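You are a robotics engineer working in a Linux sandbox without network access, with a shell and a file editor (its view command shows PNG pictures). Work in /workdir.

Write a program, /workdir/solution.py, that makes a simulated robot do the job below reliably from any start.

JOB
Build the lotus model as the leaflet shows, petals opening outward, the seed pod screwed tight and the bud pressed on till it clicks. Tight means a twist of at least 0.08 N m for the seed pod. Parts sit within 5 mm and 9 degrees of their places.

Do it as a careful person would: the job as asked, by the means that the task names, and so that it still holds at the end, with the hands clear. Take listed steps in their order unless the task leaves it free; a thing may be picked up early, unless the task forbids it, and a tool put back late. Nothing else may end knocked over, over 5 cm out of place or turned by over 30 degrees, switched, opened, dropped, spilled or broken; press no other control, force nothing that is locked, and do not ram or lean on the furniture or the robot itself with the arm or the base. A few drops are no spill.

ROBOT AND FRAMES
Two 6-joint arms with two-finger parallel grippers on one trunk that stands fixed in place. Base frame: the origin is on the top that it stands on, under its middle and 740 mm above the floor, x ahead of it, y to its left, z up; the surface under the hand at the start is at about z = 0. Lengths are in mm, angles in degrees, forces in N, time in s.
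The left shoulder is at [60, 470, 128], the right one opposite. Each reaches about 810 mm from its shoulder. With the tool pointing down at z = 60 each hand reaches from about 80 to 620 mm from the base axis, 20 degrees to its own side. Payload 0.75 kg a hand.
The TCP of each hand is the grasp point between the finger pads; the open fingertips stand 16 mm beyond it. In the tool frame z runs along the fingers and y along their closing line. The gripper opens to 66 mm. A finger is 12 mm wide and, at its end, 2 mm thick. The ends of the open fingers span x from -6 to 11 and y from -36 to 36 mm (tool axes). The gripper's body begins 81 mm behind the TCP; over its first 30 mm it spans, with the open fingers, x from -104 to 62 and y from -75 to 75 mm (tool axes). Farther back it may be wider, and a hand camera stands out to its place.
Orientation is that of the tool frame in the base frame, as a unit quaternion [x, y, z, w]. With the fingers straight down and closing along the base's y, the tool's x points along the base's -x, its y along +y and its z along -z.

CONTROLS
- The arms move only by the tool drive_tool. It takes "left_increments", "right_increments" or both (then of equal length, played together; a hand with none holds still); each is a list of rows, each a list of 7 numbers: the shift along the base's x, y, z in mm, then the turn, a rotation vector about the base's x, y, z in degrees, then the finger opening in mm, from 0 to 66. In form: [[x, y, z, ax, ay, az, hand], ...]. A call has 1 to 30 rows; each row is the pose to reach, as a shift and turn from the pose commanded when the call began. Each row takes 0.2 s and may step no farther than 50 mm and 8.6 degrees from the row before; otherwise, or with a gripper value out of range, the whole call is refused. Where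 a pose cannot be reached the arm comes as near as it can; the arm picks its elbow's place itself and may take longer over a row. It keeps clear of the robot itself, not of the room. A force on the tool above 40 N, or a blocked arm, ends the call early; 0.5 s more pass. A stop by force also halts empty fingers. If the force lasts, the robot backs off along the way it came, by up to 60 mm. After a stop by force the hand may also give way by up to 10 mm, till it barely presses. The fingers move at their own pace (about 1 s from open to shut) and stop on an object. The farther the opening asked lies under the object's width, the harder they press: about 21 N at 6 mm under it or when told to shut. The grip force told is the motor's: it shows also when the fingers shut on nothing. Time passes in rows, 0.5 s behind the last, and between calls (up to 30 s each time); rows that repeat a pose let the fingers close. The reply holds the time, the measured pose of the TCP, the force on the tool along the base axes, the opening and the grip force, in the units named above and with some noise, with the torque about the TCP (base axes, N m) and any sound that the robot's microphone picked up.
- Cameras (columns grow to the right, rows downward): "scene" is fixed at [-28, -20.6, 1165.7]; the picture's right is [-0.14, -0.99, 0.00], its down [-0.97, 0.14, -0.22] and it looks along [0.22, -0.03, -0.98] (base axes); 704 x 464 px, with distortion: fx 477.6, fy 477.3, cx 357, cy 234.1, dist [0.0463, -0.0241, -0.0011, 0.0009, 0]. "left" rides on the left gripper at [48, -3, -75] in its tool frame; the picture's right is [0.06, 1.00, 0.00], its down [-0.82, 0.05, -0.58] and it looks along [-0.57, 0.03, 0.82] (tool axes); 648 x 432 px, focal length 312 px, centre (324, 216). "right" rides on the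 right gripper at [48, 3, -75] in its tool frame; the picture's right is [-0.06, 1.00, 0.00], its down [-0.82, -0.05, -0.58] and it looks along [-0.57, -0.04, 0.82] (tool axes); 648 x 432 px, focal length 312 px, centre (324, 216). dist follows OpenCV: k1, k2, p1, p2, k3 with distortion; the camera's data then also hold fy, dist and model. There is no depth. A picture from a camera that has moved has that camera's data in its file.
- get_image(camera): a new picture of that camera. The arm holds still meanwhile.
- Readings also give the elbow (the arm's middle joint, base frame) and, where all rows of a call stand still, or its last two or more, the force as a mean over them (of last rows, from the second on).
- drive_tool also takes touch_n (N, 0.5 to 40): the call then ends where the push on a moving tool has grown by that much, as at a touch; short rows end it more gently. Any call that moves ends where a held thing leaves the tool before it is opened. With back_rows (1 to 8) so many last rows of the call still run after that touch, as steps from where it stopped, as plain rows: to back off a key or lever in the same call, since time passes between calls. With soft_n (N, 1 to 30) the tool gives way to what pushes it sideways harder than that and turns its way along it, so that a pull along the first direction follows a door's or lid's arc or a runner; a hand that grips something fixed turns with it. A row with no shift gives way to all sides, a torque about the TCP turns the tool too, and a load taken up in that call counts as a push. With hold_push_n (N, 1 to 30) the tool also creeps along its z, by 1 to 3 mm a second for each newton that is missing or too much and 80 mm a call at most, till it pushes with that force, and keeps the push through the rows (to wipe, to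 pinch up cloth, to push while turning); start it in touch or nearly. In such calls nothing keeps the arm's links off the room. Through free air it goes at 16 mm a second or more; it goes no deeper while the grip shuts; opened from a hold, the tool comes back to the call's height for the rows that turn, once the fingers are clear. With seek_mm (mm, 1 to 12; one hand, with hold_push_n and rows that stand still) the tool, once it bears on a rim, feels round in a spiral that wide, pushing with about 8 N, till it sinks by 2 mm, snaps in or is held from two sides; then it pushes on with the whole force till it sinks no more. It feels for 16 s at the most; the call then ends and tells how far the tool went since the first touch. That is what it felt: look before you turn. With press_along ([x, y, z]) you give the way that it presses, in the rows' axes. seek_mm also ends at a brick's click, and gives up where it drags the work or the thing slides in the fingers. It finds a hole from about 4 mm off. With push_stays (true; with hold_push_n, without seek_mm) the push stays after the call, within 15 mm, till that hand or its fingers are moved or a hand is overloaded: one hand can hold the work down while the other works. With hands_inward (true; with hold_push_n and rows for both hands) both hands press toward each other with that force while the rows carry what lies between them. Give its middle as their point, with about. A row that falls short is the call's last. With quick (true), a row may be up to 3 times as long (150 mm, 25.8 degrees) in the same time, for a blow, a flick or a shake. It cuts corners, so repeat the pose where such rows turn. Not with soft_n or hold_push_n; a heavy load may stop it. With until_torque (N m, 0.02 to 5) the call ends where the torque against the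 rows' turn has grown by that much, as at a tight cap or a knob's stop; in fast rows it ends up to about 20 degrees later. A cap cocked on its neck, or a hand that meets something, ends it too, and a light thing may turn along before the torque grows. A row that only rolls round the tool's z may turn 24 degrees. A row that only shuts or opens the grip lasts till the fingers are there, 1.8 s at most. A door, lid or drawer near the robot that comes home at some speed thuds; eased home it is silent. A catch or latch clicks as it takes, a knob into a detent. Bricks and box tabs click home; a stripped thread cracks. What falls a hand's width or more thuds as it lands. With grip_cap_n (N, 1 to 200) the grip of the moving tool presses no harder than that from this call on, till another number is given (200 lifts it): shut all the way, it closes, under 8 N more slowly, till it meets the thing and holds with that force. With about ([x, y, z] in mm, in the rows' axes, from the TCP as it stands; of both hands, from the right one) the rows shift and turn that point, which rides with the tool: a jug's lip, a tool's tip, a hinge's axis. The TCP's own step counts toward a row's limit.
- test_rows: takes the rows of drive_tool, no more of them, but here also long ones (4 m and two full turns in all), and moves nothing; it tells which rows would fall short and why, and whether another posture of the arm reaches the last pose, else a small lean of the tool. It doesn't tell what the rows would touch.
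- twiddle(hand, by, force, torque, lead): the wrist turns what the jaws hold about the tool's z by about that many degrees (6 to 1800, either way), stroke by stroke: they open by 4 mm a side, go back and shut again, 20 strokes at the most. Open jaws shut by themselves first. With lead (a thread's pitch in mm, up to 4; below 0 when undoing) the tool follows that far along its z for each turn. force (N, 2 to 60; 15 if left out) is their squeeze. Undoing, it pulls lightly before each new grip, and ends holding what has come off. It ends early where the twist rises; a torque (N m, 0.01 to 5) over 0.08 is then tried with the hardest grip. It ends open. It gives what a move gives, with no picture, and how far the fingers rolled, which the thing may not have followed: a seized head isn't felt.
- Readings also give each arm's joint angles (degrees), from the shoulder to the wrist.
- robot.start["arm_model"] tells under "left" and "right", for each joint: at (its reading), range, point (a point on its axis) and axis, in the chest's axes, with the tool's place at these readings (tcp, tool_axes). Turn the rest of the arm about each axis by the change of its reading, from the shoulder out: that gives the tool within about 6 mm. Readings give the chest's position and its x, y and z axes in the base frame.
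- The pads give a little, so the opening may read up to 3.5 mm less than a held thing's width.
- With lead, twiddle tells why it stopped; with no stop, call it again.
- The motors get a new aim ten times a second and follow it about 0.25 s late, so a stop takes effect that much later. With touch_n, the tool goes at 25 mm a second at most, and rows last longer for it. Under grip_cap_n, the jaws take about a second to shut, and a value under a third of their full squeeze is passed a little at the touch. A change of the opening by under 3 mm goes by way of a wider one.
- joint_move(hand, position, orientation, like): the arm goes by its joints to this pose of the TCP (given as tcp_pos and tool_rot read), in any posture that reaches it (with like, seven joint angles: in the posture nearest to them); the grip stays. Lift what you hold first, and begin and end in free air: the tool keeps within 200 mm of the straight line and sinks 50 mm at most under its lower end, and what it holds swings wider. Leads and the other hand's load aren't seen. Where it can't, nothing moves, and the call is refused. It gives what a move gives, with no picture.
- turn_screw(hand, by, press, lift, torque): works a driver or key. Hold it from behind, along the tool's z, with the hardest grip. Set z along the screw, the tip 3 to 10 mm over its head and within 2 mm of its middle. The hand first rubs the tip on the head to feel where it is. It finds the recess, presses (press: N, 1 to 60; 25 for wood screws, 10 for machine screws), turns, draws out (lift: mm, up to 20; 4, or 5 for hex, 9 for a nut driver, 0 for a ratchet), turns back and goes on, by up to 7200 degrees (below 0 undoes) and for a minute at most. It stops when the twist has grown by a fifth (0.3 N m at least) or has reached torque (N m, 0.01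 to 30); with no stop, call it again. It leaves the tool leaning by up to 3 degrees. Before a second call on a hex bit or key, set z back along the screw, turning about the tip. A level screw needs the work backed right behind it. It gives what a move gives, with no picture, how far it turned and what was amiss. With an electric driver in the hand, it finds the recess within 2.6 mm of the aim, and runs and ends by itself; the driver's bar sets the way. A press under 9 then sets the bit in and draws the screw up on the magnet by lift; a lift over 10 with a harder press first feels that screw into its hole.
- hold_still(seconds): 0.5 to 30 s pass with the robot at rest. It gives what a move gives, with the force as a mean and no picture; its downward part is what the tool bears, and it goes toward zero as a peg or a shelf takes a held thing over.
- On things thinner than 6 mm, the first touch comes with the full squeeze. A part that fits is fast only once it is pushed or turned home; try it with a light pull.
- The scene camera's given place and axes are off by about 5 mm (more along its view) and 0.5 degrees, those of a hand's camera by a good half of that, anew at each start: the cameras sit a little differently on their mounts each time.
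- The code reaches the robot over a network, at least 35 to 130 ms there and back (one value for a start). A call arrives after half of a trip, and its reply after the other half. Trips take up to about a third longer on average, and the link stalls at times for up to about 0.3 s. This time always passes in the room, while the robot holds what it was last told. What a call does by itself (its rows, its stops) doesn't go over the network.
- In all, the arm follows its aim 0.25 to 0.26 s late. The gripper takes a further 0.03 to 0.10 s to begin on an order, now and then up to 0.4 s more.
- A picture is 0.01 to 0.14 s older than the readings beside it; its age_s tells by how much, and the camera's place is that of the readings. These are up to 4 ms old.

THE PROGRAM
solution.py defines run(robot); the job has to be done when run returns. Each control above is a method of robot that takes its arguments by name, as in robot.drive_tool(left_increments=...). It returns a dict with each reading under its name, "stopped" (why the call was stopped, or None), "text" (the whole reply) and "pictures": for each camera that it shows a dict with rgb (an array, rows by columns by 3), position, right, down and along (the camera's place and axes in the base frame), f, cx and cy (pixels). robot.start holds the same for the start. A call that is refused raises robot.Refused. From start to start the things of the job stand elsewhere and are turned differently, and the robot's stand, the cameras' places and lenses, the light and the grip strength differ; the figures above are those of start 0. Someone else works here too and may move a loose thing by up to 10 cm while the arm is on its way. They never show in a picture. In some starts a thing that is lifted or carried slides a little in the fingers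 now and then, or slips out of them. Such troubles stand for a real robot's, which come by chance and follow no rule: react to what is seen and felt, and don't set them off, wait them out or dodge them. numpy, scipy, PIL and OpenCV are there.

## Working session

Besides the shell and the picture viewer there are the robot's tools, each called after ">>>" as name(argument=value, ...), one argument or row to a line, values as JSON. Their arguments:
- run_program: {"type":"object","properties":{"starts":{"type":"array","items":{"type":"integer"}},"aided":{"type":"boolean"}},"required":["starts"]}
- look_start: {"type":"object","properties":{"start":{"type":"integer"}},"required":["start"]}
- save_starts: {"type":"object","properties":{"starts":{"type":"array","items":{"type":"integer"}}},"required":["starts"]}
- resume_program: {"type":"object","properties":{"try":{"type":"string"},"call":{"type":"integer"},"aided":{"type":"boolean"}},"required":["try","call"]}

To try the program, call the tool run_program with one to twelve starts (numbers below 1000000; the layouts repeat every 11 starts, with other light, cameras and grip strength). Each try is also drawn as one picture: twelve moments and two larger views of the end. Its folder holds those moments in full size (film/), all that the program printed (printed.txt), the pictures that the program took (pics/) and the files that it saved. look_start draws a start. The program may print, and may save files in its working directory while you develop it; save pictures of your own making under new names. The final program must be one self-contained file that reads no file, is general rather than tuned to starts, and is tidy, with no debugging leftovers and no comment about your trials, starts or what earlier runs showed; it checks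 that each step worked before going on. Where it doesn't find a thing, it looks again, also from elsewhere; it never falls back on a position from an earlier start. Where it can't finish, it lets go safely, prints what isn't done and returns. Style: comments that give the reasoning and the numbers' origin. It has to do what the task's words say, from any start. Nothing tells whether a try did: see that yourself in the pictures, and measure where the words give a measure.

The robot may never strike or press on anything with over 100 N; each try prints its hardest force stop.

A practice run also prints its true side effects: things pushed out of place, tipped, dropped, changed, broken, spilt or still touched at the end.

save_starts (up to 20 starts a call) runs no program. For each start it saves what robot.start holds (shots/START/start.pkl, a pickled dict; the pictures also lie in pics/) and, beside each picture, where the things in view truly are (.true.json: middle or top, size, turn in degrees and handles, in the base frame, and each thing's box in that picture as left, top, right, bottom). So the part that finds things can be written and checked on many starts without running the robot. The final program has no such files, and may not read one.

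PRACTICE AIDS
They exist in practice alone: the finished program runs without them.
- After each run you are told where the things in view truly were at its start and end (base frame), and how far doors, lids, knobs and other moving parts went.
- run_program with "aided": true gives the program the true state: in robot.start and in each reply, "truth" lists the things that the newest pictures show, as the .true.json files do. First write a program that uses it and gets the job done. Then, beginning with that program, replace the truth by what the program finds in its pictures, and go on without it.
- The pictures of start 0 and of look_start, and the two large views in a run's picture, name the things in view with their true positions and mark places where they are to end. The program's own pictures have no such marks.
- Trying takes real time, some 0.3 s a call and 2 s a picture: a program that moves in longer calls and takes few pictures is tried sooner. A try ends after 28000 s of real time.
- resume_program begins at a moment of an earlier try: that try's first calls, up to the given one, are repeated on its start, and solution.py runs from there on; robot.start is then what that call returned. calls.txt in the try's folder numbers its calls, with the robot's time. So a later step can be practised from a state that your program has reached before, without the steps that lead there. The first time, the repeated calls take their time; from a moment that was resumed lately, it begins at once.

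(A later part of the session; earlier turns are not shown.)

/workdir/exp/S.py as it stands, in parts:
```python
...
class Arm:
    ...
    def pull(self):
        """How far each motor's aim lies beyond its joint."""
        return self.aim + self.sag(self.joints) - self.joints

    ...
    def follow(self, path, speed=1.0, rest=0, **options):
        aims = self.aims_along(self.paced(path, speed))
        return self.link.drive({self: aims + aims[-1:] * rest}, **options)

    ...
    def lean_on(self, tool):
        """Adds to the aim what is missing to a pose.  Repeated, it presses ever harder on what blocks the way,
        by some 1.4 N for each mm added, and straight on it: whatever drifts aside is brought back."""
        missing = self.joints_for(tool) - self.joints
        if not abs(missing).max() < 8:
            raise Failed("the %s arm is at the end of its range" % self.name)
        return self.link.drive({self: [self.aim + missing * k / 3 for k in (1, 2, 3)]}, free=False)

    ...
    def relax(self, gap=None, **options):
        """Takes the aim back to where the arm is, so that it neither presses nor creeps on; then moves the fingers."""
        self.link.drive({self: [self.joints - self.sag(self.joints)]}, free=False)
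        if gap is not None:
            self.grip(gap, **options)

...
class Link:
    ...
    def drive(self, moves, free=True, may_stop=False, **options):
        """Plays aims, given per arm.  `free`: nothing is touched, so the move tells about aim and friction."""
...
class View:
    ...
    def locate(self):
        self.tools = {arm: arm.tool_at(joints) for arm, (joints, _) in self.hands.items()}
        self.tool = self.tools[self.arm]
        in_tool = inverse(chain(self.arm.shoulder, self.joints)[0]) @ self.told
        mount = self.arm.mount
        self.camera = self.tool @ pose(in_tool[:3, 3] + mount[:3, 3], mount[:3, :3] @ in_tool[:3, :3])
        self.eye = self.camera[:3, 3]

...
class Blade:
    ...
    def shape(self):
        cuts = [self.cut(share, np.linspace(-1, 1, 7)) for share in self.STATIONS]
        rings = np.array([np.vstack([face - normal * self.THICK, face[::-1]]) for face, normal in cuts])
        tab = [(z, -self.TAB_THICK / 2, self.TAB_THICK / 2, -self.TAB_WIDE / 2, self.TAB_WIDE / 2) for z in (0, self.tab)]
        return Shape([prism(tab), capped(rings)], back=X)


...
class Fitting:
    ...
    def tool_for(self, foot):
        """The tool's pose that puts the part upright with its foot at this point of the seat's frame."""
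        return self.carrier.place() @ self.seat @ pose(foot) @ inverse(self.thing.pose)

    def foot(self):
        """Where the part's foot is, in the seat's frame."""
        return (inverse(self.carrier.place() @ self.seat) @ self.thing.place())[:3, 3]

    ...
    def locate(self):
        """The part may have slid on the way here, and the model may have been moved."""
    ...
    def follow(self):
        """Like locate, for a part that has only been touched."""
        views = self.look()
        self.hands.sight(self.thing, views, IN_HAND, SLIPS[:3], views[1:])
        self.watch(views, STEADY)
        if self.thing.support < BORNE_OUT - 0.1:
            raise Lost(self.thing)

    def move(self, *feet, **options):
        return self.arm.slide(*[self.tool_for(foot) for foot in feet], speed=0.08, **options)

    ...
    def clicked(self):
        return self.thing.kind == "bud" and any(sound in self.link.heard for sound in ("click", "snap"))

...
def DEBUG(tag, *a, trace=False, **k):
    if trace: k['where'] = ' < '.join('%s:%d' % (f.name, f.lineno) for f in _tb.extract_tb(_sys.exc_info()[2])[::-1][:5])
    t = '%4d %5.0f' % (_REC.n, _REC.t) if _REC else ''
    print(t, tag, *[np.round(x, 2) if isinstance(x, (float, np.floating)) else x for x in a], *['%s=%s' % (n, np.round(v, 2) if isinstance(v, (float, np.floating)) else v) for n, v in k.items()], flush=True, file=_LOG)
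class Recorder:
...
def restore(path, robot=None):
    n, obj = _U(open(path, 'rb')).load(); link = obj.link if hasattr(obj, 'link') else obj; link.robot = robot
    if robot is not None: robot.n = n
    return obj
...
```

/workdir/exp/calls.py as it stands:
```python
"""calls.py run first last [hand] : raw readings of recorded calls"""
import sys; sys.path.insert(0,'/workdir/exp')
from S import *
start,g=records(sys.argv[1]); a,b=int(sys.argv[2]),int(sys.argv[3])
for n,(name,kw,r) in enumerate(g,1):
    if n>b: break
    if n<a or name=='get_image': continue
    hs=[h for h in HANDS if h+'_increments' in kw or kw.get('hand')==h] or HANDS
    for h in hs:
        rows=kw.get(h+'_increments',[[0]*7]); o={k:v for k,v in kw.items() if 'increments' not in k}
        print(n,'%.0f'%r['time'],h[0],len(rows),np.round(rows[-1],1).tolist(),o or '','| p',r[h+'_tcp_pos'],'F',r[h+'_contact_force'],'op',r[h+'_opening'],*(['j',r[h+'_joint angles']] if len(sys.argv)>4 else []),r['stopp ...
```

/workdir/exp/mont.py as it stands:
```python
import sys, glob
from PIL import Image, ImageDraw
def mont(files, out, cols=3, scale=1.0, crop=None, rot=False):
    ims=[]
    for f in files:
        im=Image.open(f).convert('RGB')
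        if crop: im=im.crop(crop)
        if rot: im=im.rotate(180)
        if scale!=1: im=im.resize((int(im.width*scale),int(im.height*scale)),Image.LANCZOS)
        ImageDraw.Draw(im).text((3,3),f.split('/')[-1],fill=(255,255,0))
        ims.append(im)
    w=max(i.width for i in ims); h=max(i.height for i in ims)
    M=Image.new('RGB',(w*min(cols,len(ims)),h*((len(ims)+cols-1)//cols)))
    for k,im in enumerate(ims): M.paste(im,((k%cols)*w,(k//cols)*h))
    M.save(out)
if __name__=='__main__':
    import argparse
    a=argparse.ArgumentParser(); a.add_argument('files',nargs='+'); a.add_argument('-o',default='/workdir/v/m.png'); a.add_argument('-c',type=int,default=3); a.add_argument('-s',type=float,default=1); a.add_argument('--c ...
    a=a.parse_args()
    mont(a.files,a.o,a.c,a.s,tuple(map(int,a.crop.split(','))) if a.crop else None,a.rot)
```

```bash
cd /workdir; ls runs/020_start83/ck | head -40; grep -h -B0 "pressing" runs/019_start*/log.txt | head -20; cat build.py; cat exp/full.py
```

```text
0071_before_leaf.ck
0096_before_leaf.ck
0108_hover.ck
0124_before_stem.ck
0151_before_stem.ck
0164_hover.ck
0185_before_ring.ck
0212_before_ring.ck
0224_hover.ck
0240_before_pod.ck
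0269_before_pod.ck
0281_offer.ck
0295_hover.ck
0422_snug.ck
0429_before_stalk.ck
0459_before_stalk.ck
0475_offer.ck
0489_offer.ck
0504_hover.ck
0520_before_bud.ck
0546_before_bud.ck
0558_offer.ck
0574_hover.ck
0659_before_bud.ck
0666_before_bud.ck
0669_offer.ck
0693_before_bud.ck
0706_hover.ck
0724_before_bud.ck
0728_hover.ck
0757_before_bud.ck
0770_hover.ck
0801_before_bud.ck
0814_hover.ck
0844_before_bud.ck
0857_hover.ck
0887_before_bud.ck
0900_hover.ck
0930_before_bud.ck
0943_hover.ck
1054  1790   pressing [ 0.97 -0.54 -0.07] snap
--
1070  1874   pressing [-0.33 -0.45  0.25] snap
--
1030  1734   pressing [-0.04  0.1   0.34] snap
--
1053  1758   pressing [-0.2  -0.36  1.21] 
--
1054  1759   pressing [ 0.06 -0.48  0.36] snap
--
1011  1755   pressing [ 0.5  -0.14  0.76] snap
--
 969  1689   pressing [ 0.99 -1.    0.07] snap
--
1030  1801   pressing [-0.67  0.1   1.01] 
--
1031  1802   pressing [-0.19 -0.25  0.1 ] snap
--
 956  1672   pressing [ 1.13  1.56 -0.46] 
--
import sys, glob, re
src=''.join(open(f).read() for f in sorted(glob.glob('/workdir/src/*.py')))
arg=sys.argv[1] if len(sys.argv)>1 else None
if arg=='final':
    src=re.sub(r'(?m)^\s*(DEBUG\w*|CHECKPOINT)\(.*\n','',src)
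    open('/workdir/solution.py','w').write(src.rstrip()+'\n')
else:
    dev=src+open('/workdir/dev.py').read()
    open('/workdir/exp/S.py','w').write(dev)
    if arg: open('/workdir/solution.py','w').write(dev+open(arg).read())
```

```bash
cd /workdir; cat > exp/e21.py <<'E'

def run(robot):
    robot = Recorder(robot)
    try:
        F = restore('/workdir/runs/020_start83/ck/0574_hover.ck', robot); arm = F.arm; link = F.link; h = arm.name
        F.locate(); link.heard = ''
        F.move(F.joint.way[-1], rest=1); F.follow()
        F.move(Z * 10, Z * 3.5, free=False); F.follow()
        F.move(Z * -1, free=False)
        for k in range(24):
            r = arm.lean_on(F.tool_for(Z * (F.foot()[2] - 4)))
            r = link.drive({arm: [arm.aim] * 3}, free=False)
            DEBUG('press', k, F.foot(), r[h + '_contact_force'], r[h + '_wrist_torque'], arm.pull(), link.heard)
            if k % 6 == 5: F.follow()
            if F.clicked() or r[h + '_contact_force'][2] > 33: break
        arm.relax(); F.follow()
    except Exception: _tb.print_exc(file=_LOG)
E
python3 build.py exp/e21.py; sed -n 570,578p runs/020_start83/calls.txt | cut -c1-150
```

```text
570 1001.3 s drive_tool
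571 1004.5 s drive_tool
572 1008.6 s drive_tool
573 1011.9 s drive_tool
574 1013.1 s drive_tool
575 1013.1 s get_image
576 1013.2 s get_image
577 1016.3 s drive_tool
578 1016.6 s get_image
```

>>> resume_program(
  try="020_start83",
  call=574,
)

```text
start 83: the program ran to its end; ended at 1024 s after 14 calls; force stops 0; side effects: lotus bud is still touched; picture: runs/021_start83/film.png
truly, at the start (base frame, mm): blue pond base middle [328.0, -40.0, 13.0], turned -90.0 degrees; flower stem middle [495.0, 368.0, 58.0], turned -153.0 degrees; large petal middle [187.0, 118.0, 3.0], turned -100.0 degrees; large petal middle [237.0, 455.0, 3.0], turned 179.0 degrees; large petal middle [433.0, 56.0, 3.0], turned -13.0 degrees; large petal middle [126.0, 299.0, 3.0], turned -23.0 degrees; large petal middle [409.0, 431.0, 6.0], turned 98.0 degrees; large petal middle [425.0, 257.0, 11.0], turned 83.0 degrees; small petal middle [448.0, -164.0, 9.0], turned -128.0 degrees; small petal middle [199.0, -77.0, 3.0], turned 148.0 degrees; small petal middle [341.0, -289.0, 11.0], turned -136.0 degrees; small petal middle [204.0, -334.0, 3.0], turned -77.0 degrees; small petal middle [449.0, -457.0, 10.0], turned -163.0 degrees; small petal middle [380.0, -500.0, 7.0], turned 109.0 degrees; yellow stamen ring middle [522.0, -313.0, 12.0], turned -90.0 degrees; bud stalk middle [441.0, -345.0, 84.0], turned -90.0 degrees
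truly, at the end (base frame, mm): blue pond base middle [328.0, -40.0, 13.0], turned -90.0 degrees; flower stem middle [340.0, -10.0, 64.0], turned 27.0 degrees; large petal middle [187.0, 118.0, 3.0], turned -100.0 degrees; large petal middle [237.0, 455.0, 3.0], turned 179.0 degrees; large petal middle [433.0, 56.0, 3.0], turned -13.0 degrees; large petal middle [126.0, 299.0, 3.0], turned -23.0 degrees; large petal middle [409.0, 431.0, 6.0], turned 98.0 degrees; large petal middle [425.0, 257.0, 11.0], turned 83.0 degrees; small petal middle [448.0, -164.0, 9.0], turned -128.0 degrees; small petal middle [199.0, -77.0, 3.0], turned 148.0 degrees; small petal middle [341.0, -289.0, 11.0], turned -136.0 degrees; small petal middle [204.0, -334.0, 3.0], turned -77.0 degrees; small petal middle [449.0, -457.0, 10.0], turned -163.0 degrees; small petal middle [380.0, -501.0, 7.0], turned 109.0 degrees; yellow stamen ring middle [340.0, -10.0, 112.0], turned -123.0 degrees; bud stalk middle [351.0, -119.0, 78.0], turned 65.0 degrees
```

```bash
cd /workdir; cut -c1-200 runs/021_start83/log.txt; ls runs/021_start83/dv
```

```text
 576  1013   watch 0.64 0.49 foot=[-1.68  1.68 31.96] held=[-0.3 -0.4  1.2  0.5 -0.2  0.8] base=[-0.1 -0.2 -1.1 -0.1] shift=[ 0.3  0.2 -0.7]
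 576  1013   model 0.67 moved=2.41
 576  1013   sight bud [np.float64(0.72)] moved=[ 0.3 -0.1 -0.   0.4 -0.4  0.3]
 576  1013   watch 0.71 0.65 0.57 foot=[-1.43 -0.38 31.83] held=[ 0.1  0.  -0.1 -0.3 -0.5 -0.3] base=[ 0.4  0.4 -0.1 -0.2] shift=[ 0.2  2.5 -2.1]
 579  1016   sight bud [np.float64(0.71), np.float64(0.68), np.float64(0.67)] moved=[-0.2  0.  -0.1  0.9 -0.1  0.9]
 579  1016   watch 0.70 0.66 0.56 foot=[ 0.61 -1.26 12.18] held=[-0.1 -0.   0.1 -0.   0.4  0. ] base=[ 0.3  0.2  0.5 -0.3] shift=[-0.2  2.3 -2. ]
 582  1019   sight bud [np.float64(0.73)] moved=[ 0.3 -0.2  0.1  0.7 -0.   0.8]
 582  1019   watch 0.72 0.62 0.51 foot=[-0.71  0.44  3.19] held=[ 0.  -0.  -0.  -0.  -0.1 -0. ] base=[-0.1  0.1 -0.  -0.1] shift=[ 0.1  2.1 -1.6]
 583  1021    reply drive_tool None {'heard': 'snap'}
 585  1023 press 0 [1.54 0.19 1.8 ] [0.1, -0.6, -0.4] [-0.36, -0.2, -0.05] [ 0.26 -0.32  0.27 -0.62 -0.02  0.83] snap
 588  1024   sight bud [np.float64(0.71), np.float64(0.68), np.float64(0.68)] moved=[-0.1  0.  -0.3 -0.2 -1.7 -0.5]
 588  1024   watch 0.70 0.58 0.56 foot=[-0.55  0.74  2.09] held=[ 0.   0.   0.  -0.2 -0.1 -0.2] base=[ 0.1  0.   0.  -0.1] shift=[ 0.1  1.9 -1.4]
0576_sight_bud_l.jpg
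0576_sight_bud_r.jpg
0576_watch_bud_l.jpg
0576_watch_bud_r.jpg
0579_sight_bud_l.jpg
0579_sight_bud_r.jpg
0579_watch_bud_l.jpg
0579_watch_bud_r.jpg
0582_sight_bud_l.jpg
0582_sight_bud_r.jpg
0582_watch_bud_l.jpg
0582_watch_bud_r.jpg
0588_sight_bud_l.jpg
0588_sight_bud_r.jpg
0588_watch_bud_l.jpg
0588_watch_bud_r.jpg
```

```bash
cd /workdir; grep -n "reply" runs/020_start83/log.txt | cut -c1-220 | head -40; cd exp; python3 calls.py 021_start83 1 20 j | cut -c1-230; python3 calls.py 020_start83 577 584 j | cut -c1-230;  python3 calls.py 020_start83 654 672 j | cut -c1-330
```

```text
111: 252   442    reply drive_tool None {'heard': 'thud'}
158: 420   763    reply drive_tool stopped in row 4 (right hand): the torque grew by the amount asked; the commanded pose is now the measured one {'stopped in row 4 (right hand)': 'the torque grew by the amount asked; th
161: 423   777    reply twiddle the twist at the wrist rose to the torque asked for {'fingers rolled': 8.0, 'strokes': 2}
303: 660  1110    reply drive_tool stopped in row 13 (left hand): the force on the tool passed its limit at 61 N (the readings are from after the stop); the commanded pose is now the measured one {'stopped in row 13 (lef
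305: 666  1119    reply drive_tool stopped in row 6 (left hand): the force on the tool passed its limit at 42 N (the readings are from after the stop); the commanded pose is now the measured one {'stopped in row 6 (left 
3 1016 l 9 [-1.9, -3.5, -35.0, 2.8, 0.4, 0.6, 0.0]  | p [351.3, -117.8, 188.9] F [-1.8, 3.6, 1.1] op 31.3 j [65.1, 35.4, 0.0, 54.9, -6.5, 47.8, 10.1]   
6 1019 l 7 [1.0, -1.2, -7.0, 0.2, 0.1, 1.3, 0.0]  | p [352.3, -119.2, 179.9] F [1.5, -3.8, 4.3] op 31.3 j [65.4, 36.3, 0.0, 54.8, -8.0, 47.6, 12.1]   
9 1021 l 4 [-1.8, 2.4, 18.6, -1.9, -0.9, 0.4, 0.0]  | p [350.6, -119.6, 178.4] F [6.8, -14.3, 3.0] op 31.3 j [65.8, 35.9, 0.0, 56.0, -9.2, 46.4, 13.9]  snap 
10 1022 l 3 [0.9, 0.9, -4.0, 0.3, 0.2, -0.3, 0.0]  | p [350.0, -119.5, 178.3] F [1.9, -7.4, 3.5] op 31.3 j [65.8, 35.5, 0.0, 56.9, -9.2, 45.5, 13.6]   
11 1023 l 3 [0.0, 0.0, 0.0, 0.0, 0.0, 0.0, 0.0]  | p [349.7, -118.5, 178.5] F [0.1, -0.6, -0.4] op 31.3 j [65.8, 35.5, 0.0, 56.8, -9.1, 45.9, 13.6]   
12 1024 l 1 [-0.8, -1.6, -1.4, -0.0, -0.1, 0.3, 0.0]  | p [349.7, -118.3, 178.6] F [-1.7, 5.7, 0.6] op 31.3 j [65.8, 35.5, 0.0, 56.8, -9.1, 46.0, 13.6]   
577 1016 l 9 [-1.8, -2.8, -35.6, 2.6, 0.4, 1.2, 0.0]  | p [351.2, -117.4, 189.0] F [0.8, -2.0, 4.8] op 30.9 j [65.2, 35.1, 0.0, 55.6, -7.2, 47.1, 11.1]   
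580 1019 l 6 [0.5, -0.9, -10.0, 0.3, -0.1, 0.6, 0.0]  | p [351.6, -118.2, 179.9] F [1.7, -2.4, 3.0] op 30.9 j [65.4, 35.8, 0.0, 55.9, -8.3, 46.7, 12.2]   
583 1021 l 5 [-1.5, 1.1, 8.4, -0.9, -0.4, 0.7, 0.0]  | p [350.1, -119.7, 178.4] F [4.6, -12.7, 8.3] op 30.9 j [65.8, 35.7, 0.0, 56.6, -9.4, 45.7, 14.0]   
584 1022 l 3 [0.7, 2.0, -2.9, 0.5, 0.2, 0.0, 0.0]  | p [349.9, -118.6, 178.4] F [4.6, -12.9, 8.8] op 30.9 j [65.8, 35.3, 0.0, 57.5, -9.6, 45.1, 14.2]   
654 1100 l 7 [-0.1, -1.6, -6.2, 1.1, 0.6, -0.1, 0.0]  | p [348.3, -125.3, 185.2] F [-5.7, 14.6, -0.1] op 31.0 j [67.4, 51.4, 0.0, 22.2, -11.1, 75.7, 9.6]   
655 1101 r 1 [-0.4, -0.4, 1.8, 0.2, -0.4, 0.1, 66.0]  | p [338.6, -191.9, 338.5] F [-3.4, -1.5, -5.1] op 65.7 j [43.2, 7.2, 0.0, 59.6, 3.6, 107.1, -34.6]   
656 1102 r 2 [0.0, 0.0, 0.0, 0.0, 0.0, 0.0, 66.0] {'grip_cap_n': 200} | p [338.5, -191.9, 338.6] F [-0.2, -0.2, -1.1] op 65.7 j [43.2, 7.2, 0.0, 59.6, 3.6, 107.1, -34.6]   
657 1105 r 12 [-0.3, -7.3, 43.1, -0.3, 0.7, -0.7, 66.0]  | p [336.5, -200.0, 385.9] F [-8.1, -6.9, -11.3] op 65.7 j [42.5, 12.2, 0.0, 42.1, 4.0, 119.5, -33.8]   
658 1106 l 1 [-0.1, 1.3, 13.3, -1.3, -0.6, 0.3, 0.0]  | p [348.1, -125.8, 188.8] F [1.9, -8.0, 1.7] op 31.0 j [67.4, 51.8, 0.0, 20.9, -11.1, 76.4, 9.4]   
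659 1107 l 2 [0.0, 0.0, 0.0, 0.0, 0.0, 0.0, 0.0] {'grip_cap_n': 200} | p [347.9, -125.9, 183.7] F [5.1, -11.6, 2.4] op 31.0 j [67.4, 51.5, 0.0, 22.3, -11.1, 75.6, 9.5]   
660 1110 l 16 [-133.2, 225.9, -49.4, -12.3, 69.4, 43.2, 0.0]  | p [221.4, 46.4, 224.2] F [-4.2, 2.3, 1.0] op 30.2 j [53.5, 1.9, 0.0, 100.0, 45.2, 59.7, 25.4] stopped in row 13 (left hand): the force on the tool passed its limit at 61 N (the readings are from after the stop); the commanded pose is now the measured one  
661 1111 r 1 [-1.8, -1.9, 4.5, 0.4, -0.9, 0.0, 66.0]  | p [337.6, -200.1, 386.3] F [6.7, 6.0, 7.9] op 65.7 j [42.4, 12.2, 0.0, 42.0, 3.9, 119.4, -33.8]   
662 1112 r 2 [0.0, 0.0, 0.0, 0.0, 0.0, 0.0, 66.0] {'grip_cap_n': 200} | p [337.6, -200.1, 386.3] F [6.5, 5.6, 7.7] op 65.7 j [42.4, 12.2, 0.0, 42.0, 3.9, 119.4, -33.8]   
663 1113 l 1 [0.7, -0.0, -0.2, 0.2, -0.2, 0.1, 0.0]  | p [222.3, 46.1, 223.9] F [-3.9, 2.4, -0.8] op 30.2 j [53.5, 2.0, 0.0, 99.9, 44.8, 59.6, 25.6]   
664 1114 l 2 [0.0, 0.0, 0.0, 0.0, 0.0, 0.0, 0.0] {'grip_cap_n': 200} | p [222.4, 46.1, 223.7] F [-5.3, 1.9, 0.5] op 30.2 j [53.5, 2.0, 0.0, 99.8, 44.7, 59.6, 25.7]   
665 1117 r 12 [-46.0, -262.1, -90.4, -7.0, 7.5, -74.9, 66.0]  | p [289.4, -464.1, 302.8] F [5.7, 1.7, 5.8] op 65.7 j [3.6, -21.5, 0.0, 97.4, -2.6, 106.1, -1.2]   
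666 1119 l 19 [93.8, 477.7, -155.7, 66.1, -2.3, 105.3, 0.0]  | p [256.6, 91.9, 216.9] F [-2.5, 2.6, -3.3] op 25.2 j [48.8, -2.4, 0.0, 103.4, 36.0, 59.6, 40.5] stopped in row 6 (left hand): the force on the tool passed its limit at 42 N (the readings are from after the stop); the commanded pose is now the measured one  
667 1121 l 7 [-43.6, 8.3, -79.8, 1.9, 10.6, -5.1, 0.0]  | p [214.0, 99.5, 147.2] F [0.9, 0.1, 3.0] op 25.2 j [49.4, 1.2, 0.0, 114.4, 47.0, 58.1, 29.3]   
668 1122 l 1 [1.4, 0.2, 8.1, -0.8, -0.8, 0.0, 0.0]  | p [214.1, 99.9, 146.8] F [0.6, 0.8, 1.1] op 25.2 j [49.4, 1.2, 0.0, 114.4, 46.8, 58.1, 29.4]   
670 1127 r 18 [81.0, 289.6, -39.1, -21.0, -20.3, 123.5, 50.0]  | p [368.5, -178.7, 258.7] F [-4.7, -6.2, -4.2] op 49.7 j [50.0, -1.4, 0.0, 89.5, -15.0, 71.5, -76.8]   
671 1131 r 18 [-175.6, 229.6, -82.3, -16.0, -30.6, 81.3, 50.0]  | p [196.2, 53.4, 181.2] F [0.1, 1.5, 3.4] op 49.7 j [81.7, 13.6, 0.0, 90.8, -27.2, 40.4, -123.7]   
```

```bash
cd /workdir; python3 - <<'E'
import cv2, numpy as np
fs=['runs/020_start83/dv/0579_watch_bud_r.jpg','runs/020_start83/dv/0595_watch_bud_r.jpg','runs/020_start83/dv/0599_watch_bud_r.jpg','runs/020_start83/dv/0637_watch_bud_r.jpg','runs/021_start83/dv/0588_watch_bud_r.jpg','runs/020_start83/dv/0653_watch_bud_r.jpg']
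ims=[]
for f in fs:
    im=cv2.imread(f); c=im[250:750,400:900].copy(); cv2.putText(c,f[5:8]+' '+f.split('/')[-1][:4],(5,25),0,0.8,(0,0,0),2); ims.append(c)
cv2.imwrite('/tmp/m.png',np.vstack([np.hstack(ims[:3]),np.hstack(ims[3:])]))
E
```

```text
(no output)
```

View /tmp/m.png

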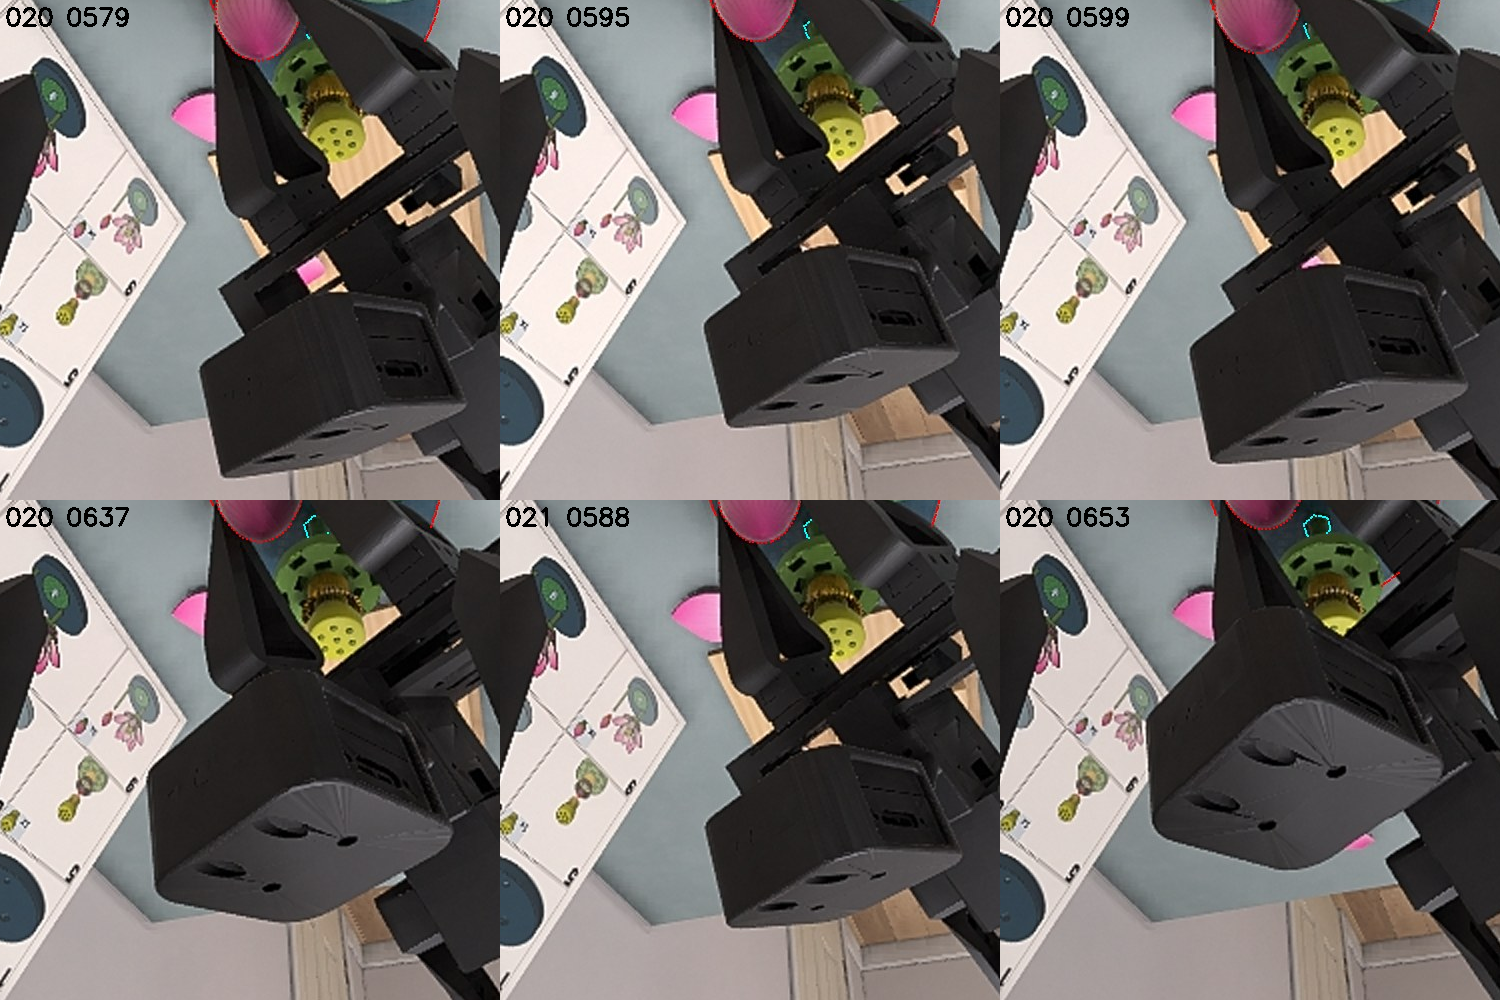

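```bash
cd /workdir; python3 - <<'E'
import cv2, numpy as np
fs=['runs/020_start83/dv/0579_watch_bud_%s.jpg','runs/020_start83/dv/0595_watch_bud_%s.jpg','runs/020_start83/dv/0599_watch_bud_%s.jpg','runs/020_start83/dv/0637_watch_bud_%s.jpg','runs/021_start83/dv/0588_watch_bud_%s.jpg']
rows=[]
for h,box in (('r',(0,330,520,820)),('l',(300,760,480,820))):
  ims=[]
  for f in fs:
    im=cv2.imread(f%h); c=im[box[0]:box[1],box[2]:box[3]].copy(); c=cv2.resize(c,(320,int(320*c.shape[0]/c.shape[1]))); cv2.putText(c,f[5:8]+' '+f.split('/')[-1][:4],(5,25),0,0.8,(255,255,255),2); ims.append(c)
  rows.append(np.hstack(ims))
cv2.imwrite('/tmp/m.png',np.vstack(rows))
E
```

```text
(no output)
```

View /tmp/m.png

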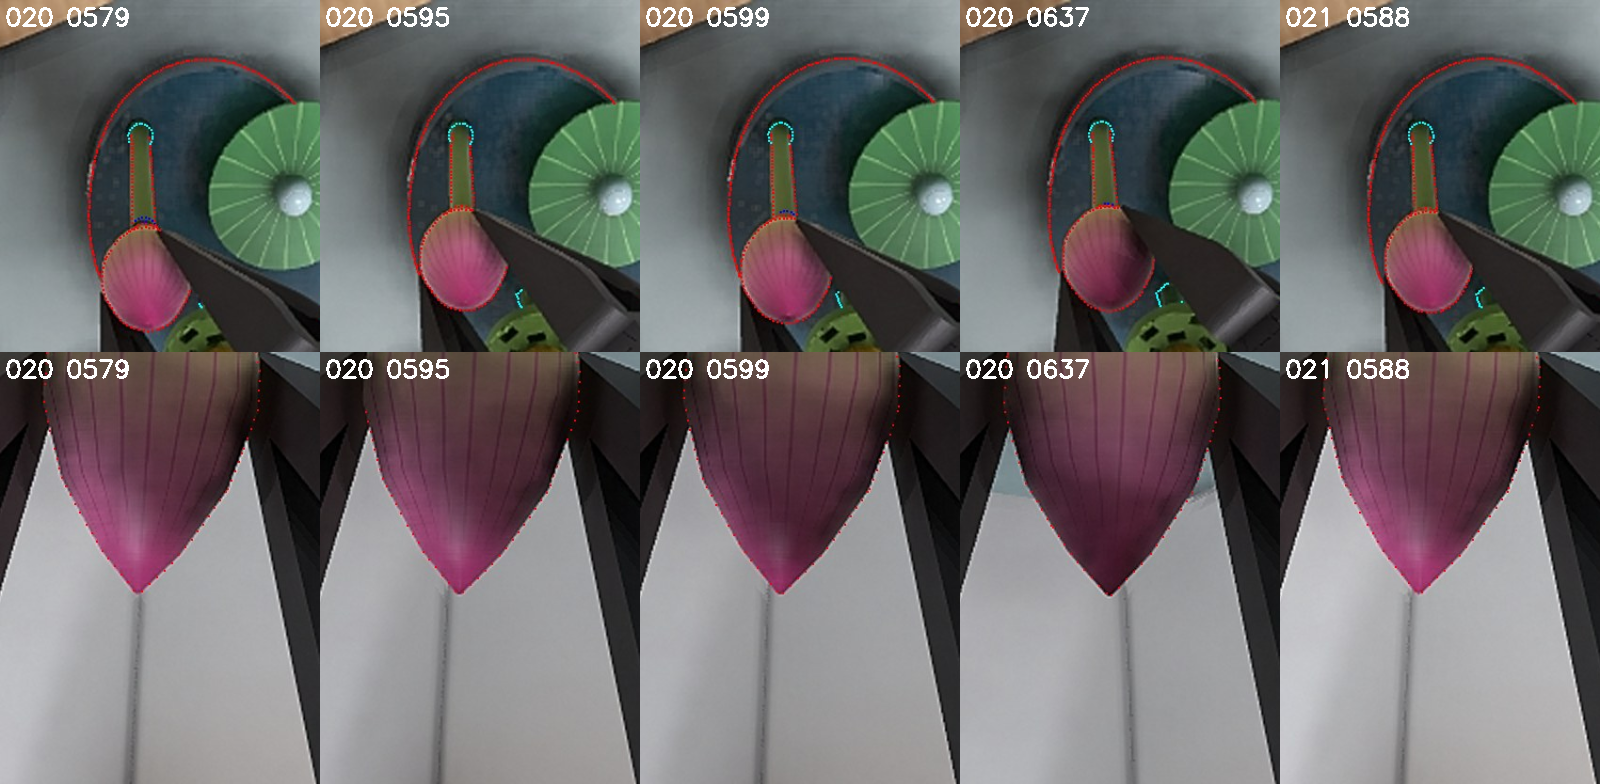

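```bash
cd /workdir; ls -v runs/020_start83/dv | awk '$0>="0655" && $0<"0712"'; python3 exp/mont.py $(ls -v runs/020_start83/dv/* | awk -F/ '$4>="0655" && $4<"0709"' | head -6) -o /tmp/m.png -c 3 -s 0.42
```

```text
0669_sight_bud_l.jpg
0672_sight_bud_r.jpg
0696_sight_bud_l.jpg
0702_sight_bud_l.jpg
0708_watch_bud_l.jpg
0708_watch_bud_r.jpg
```

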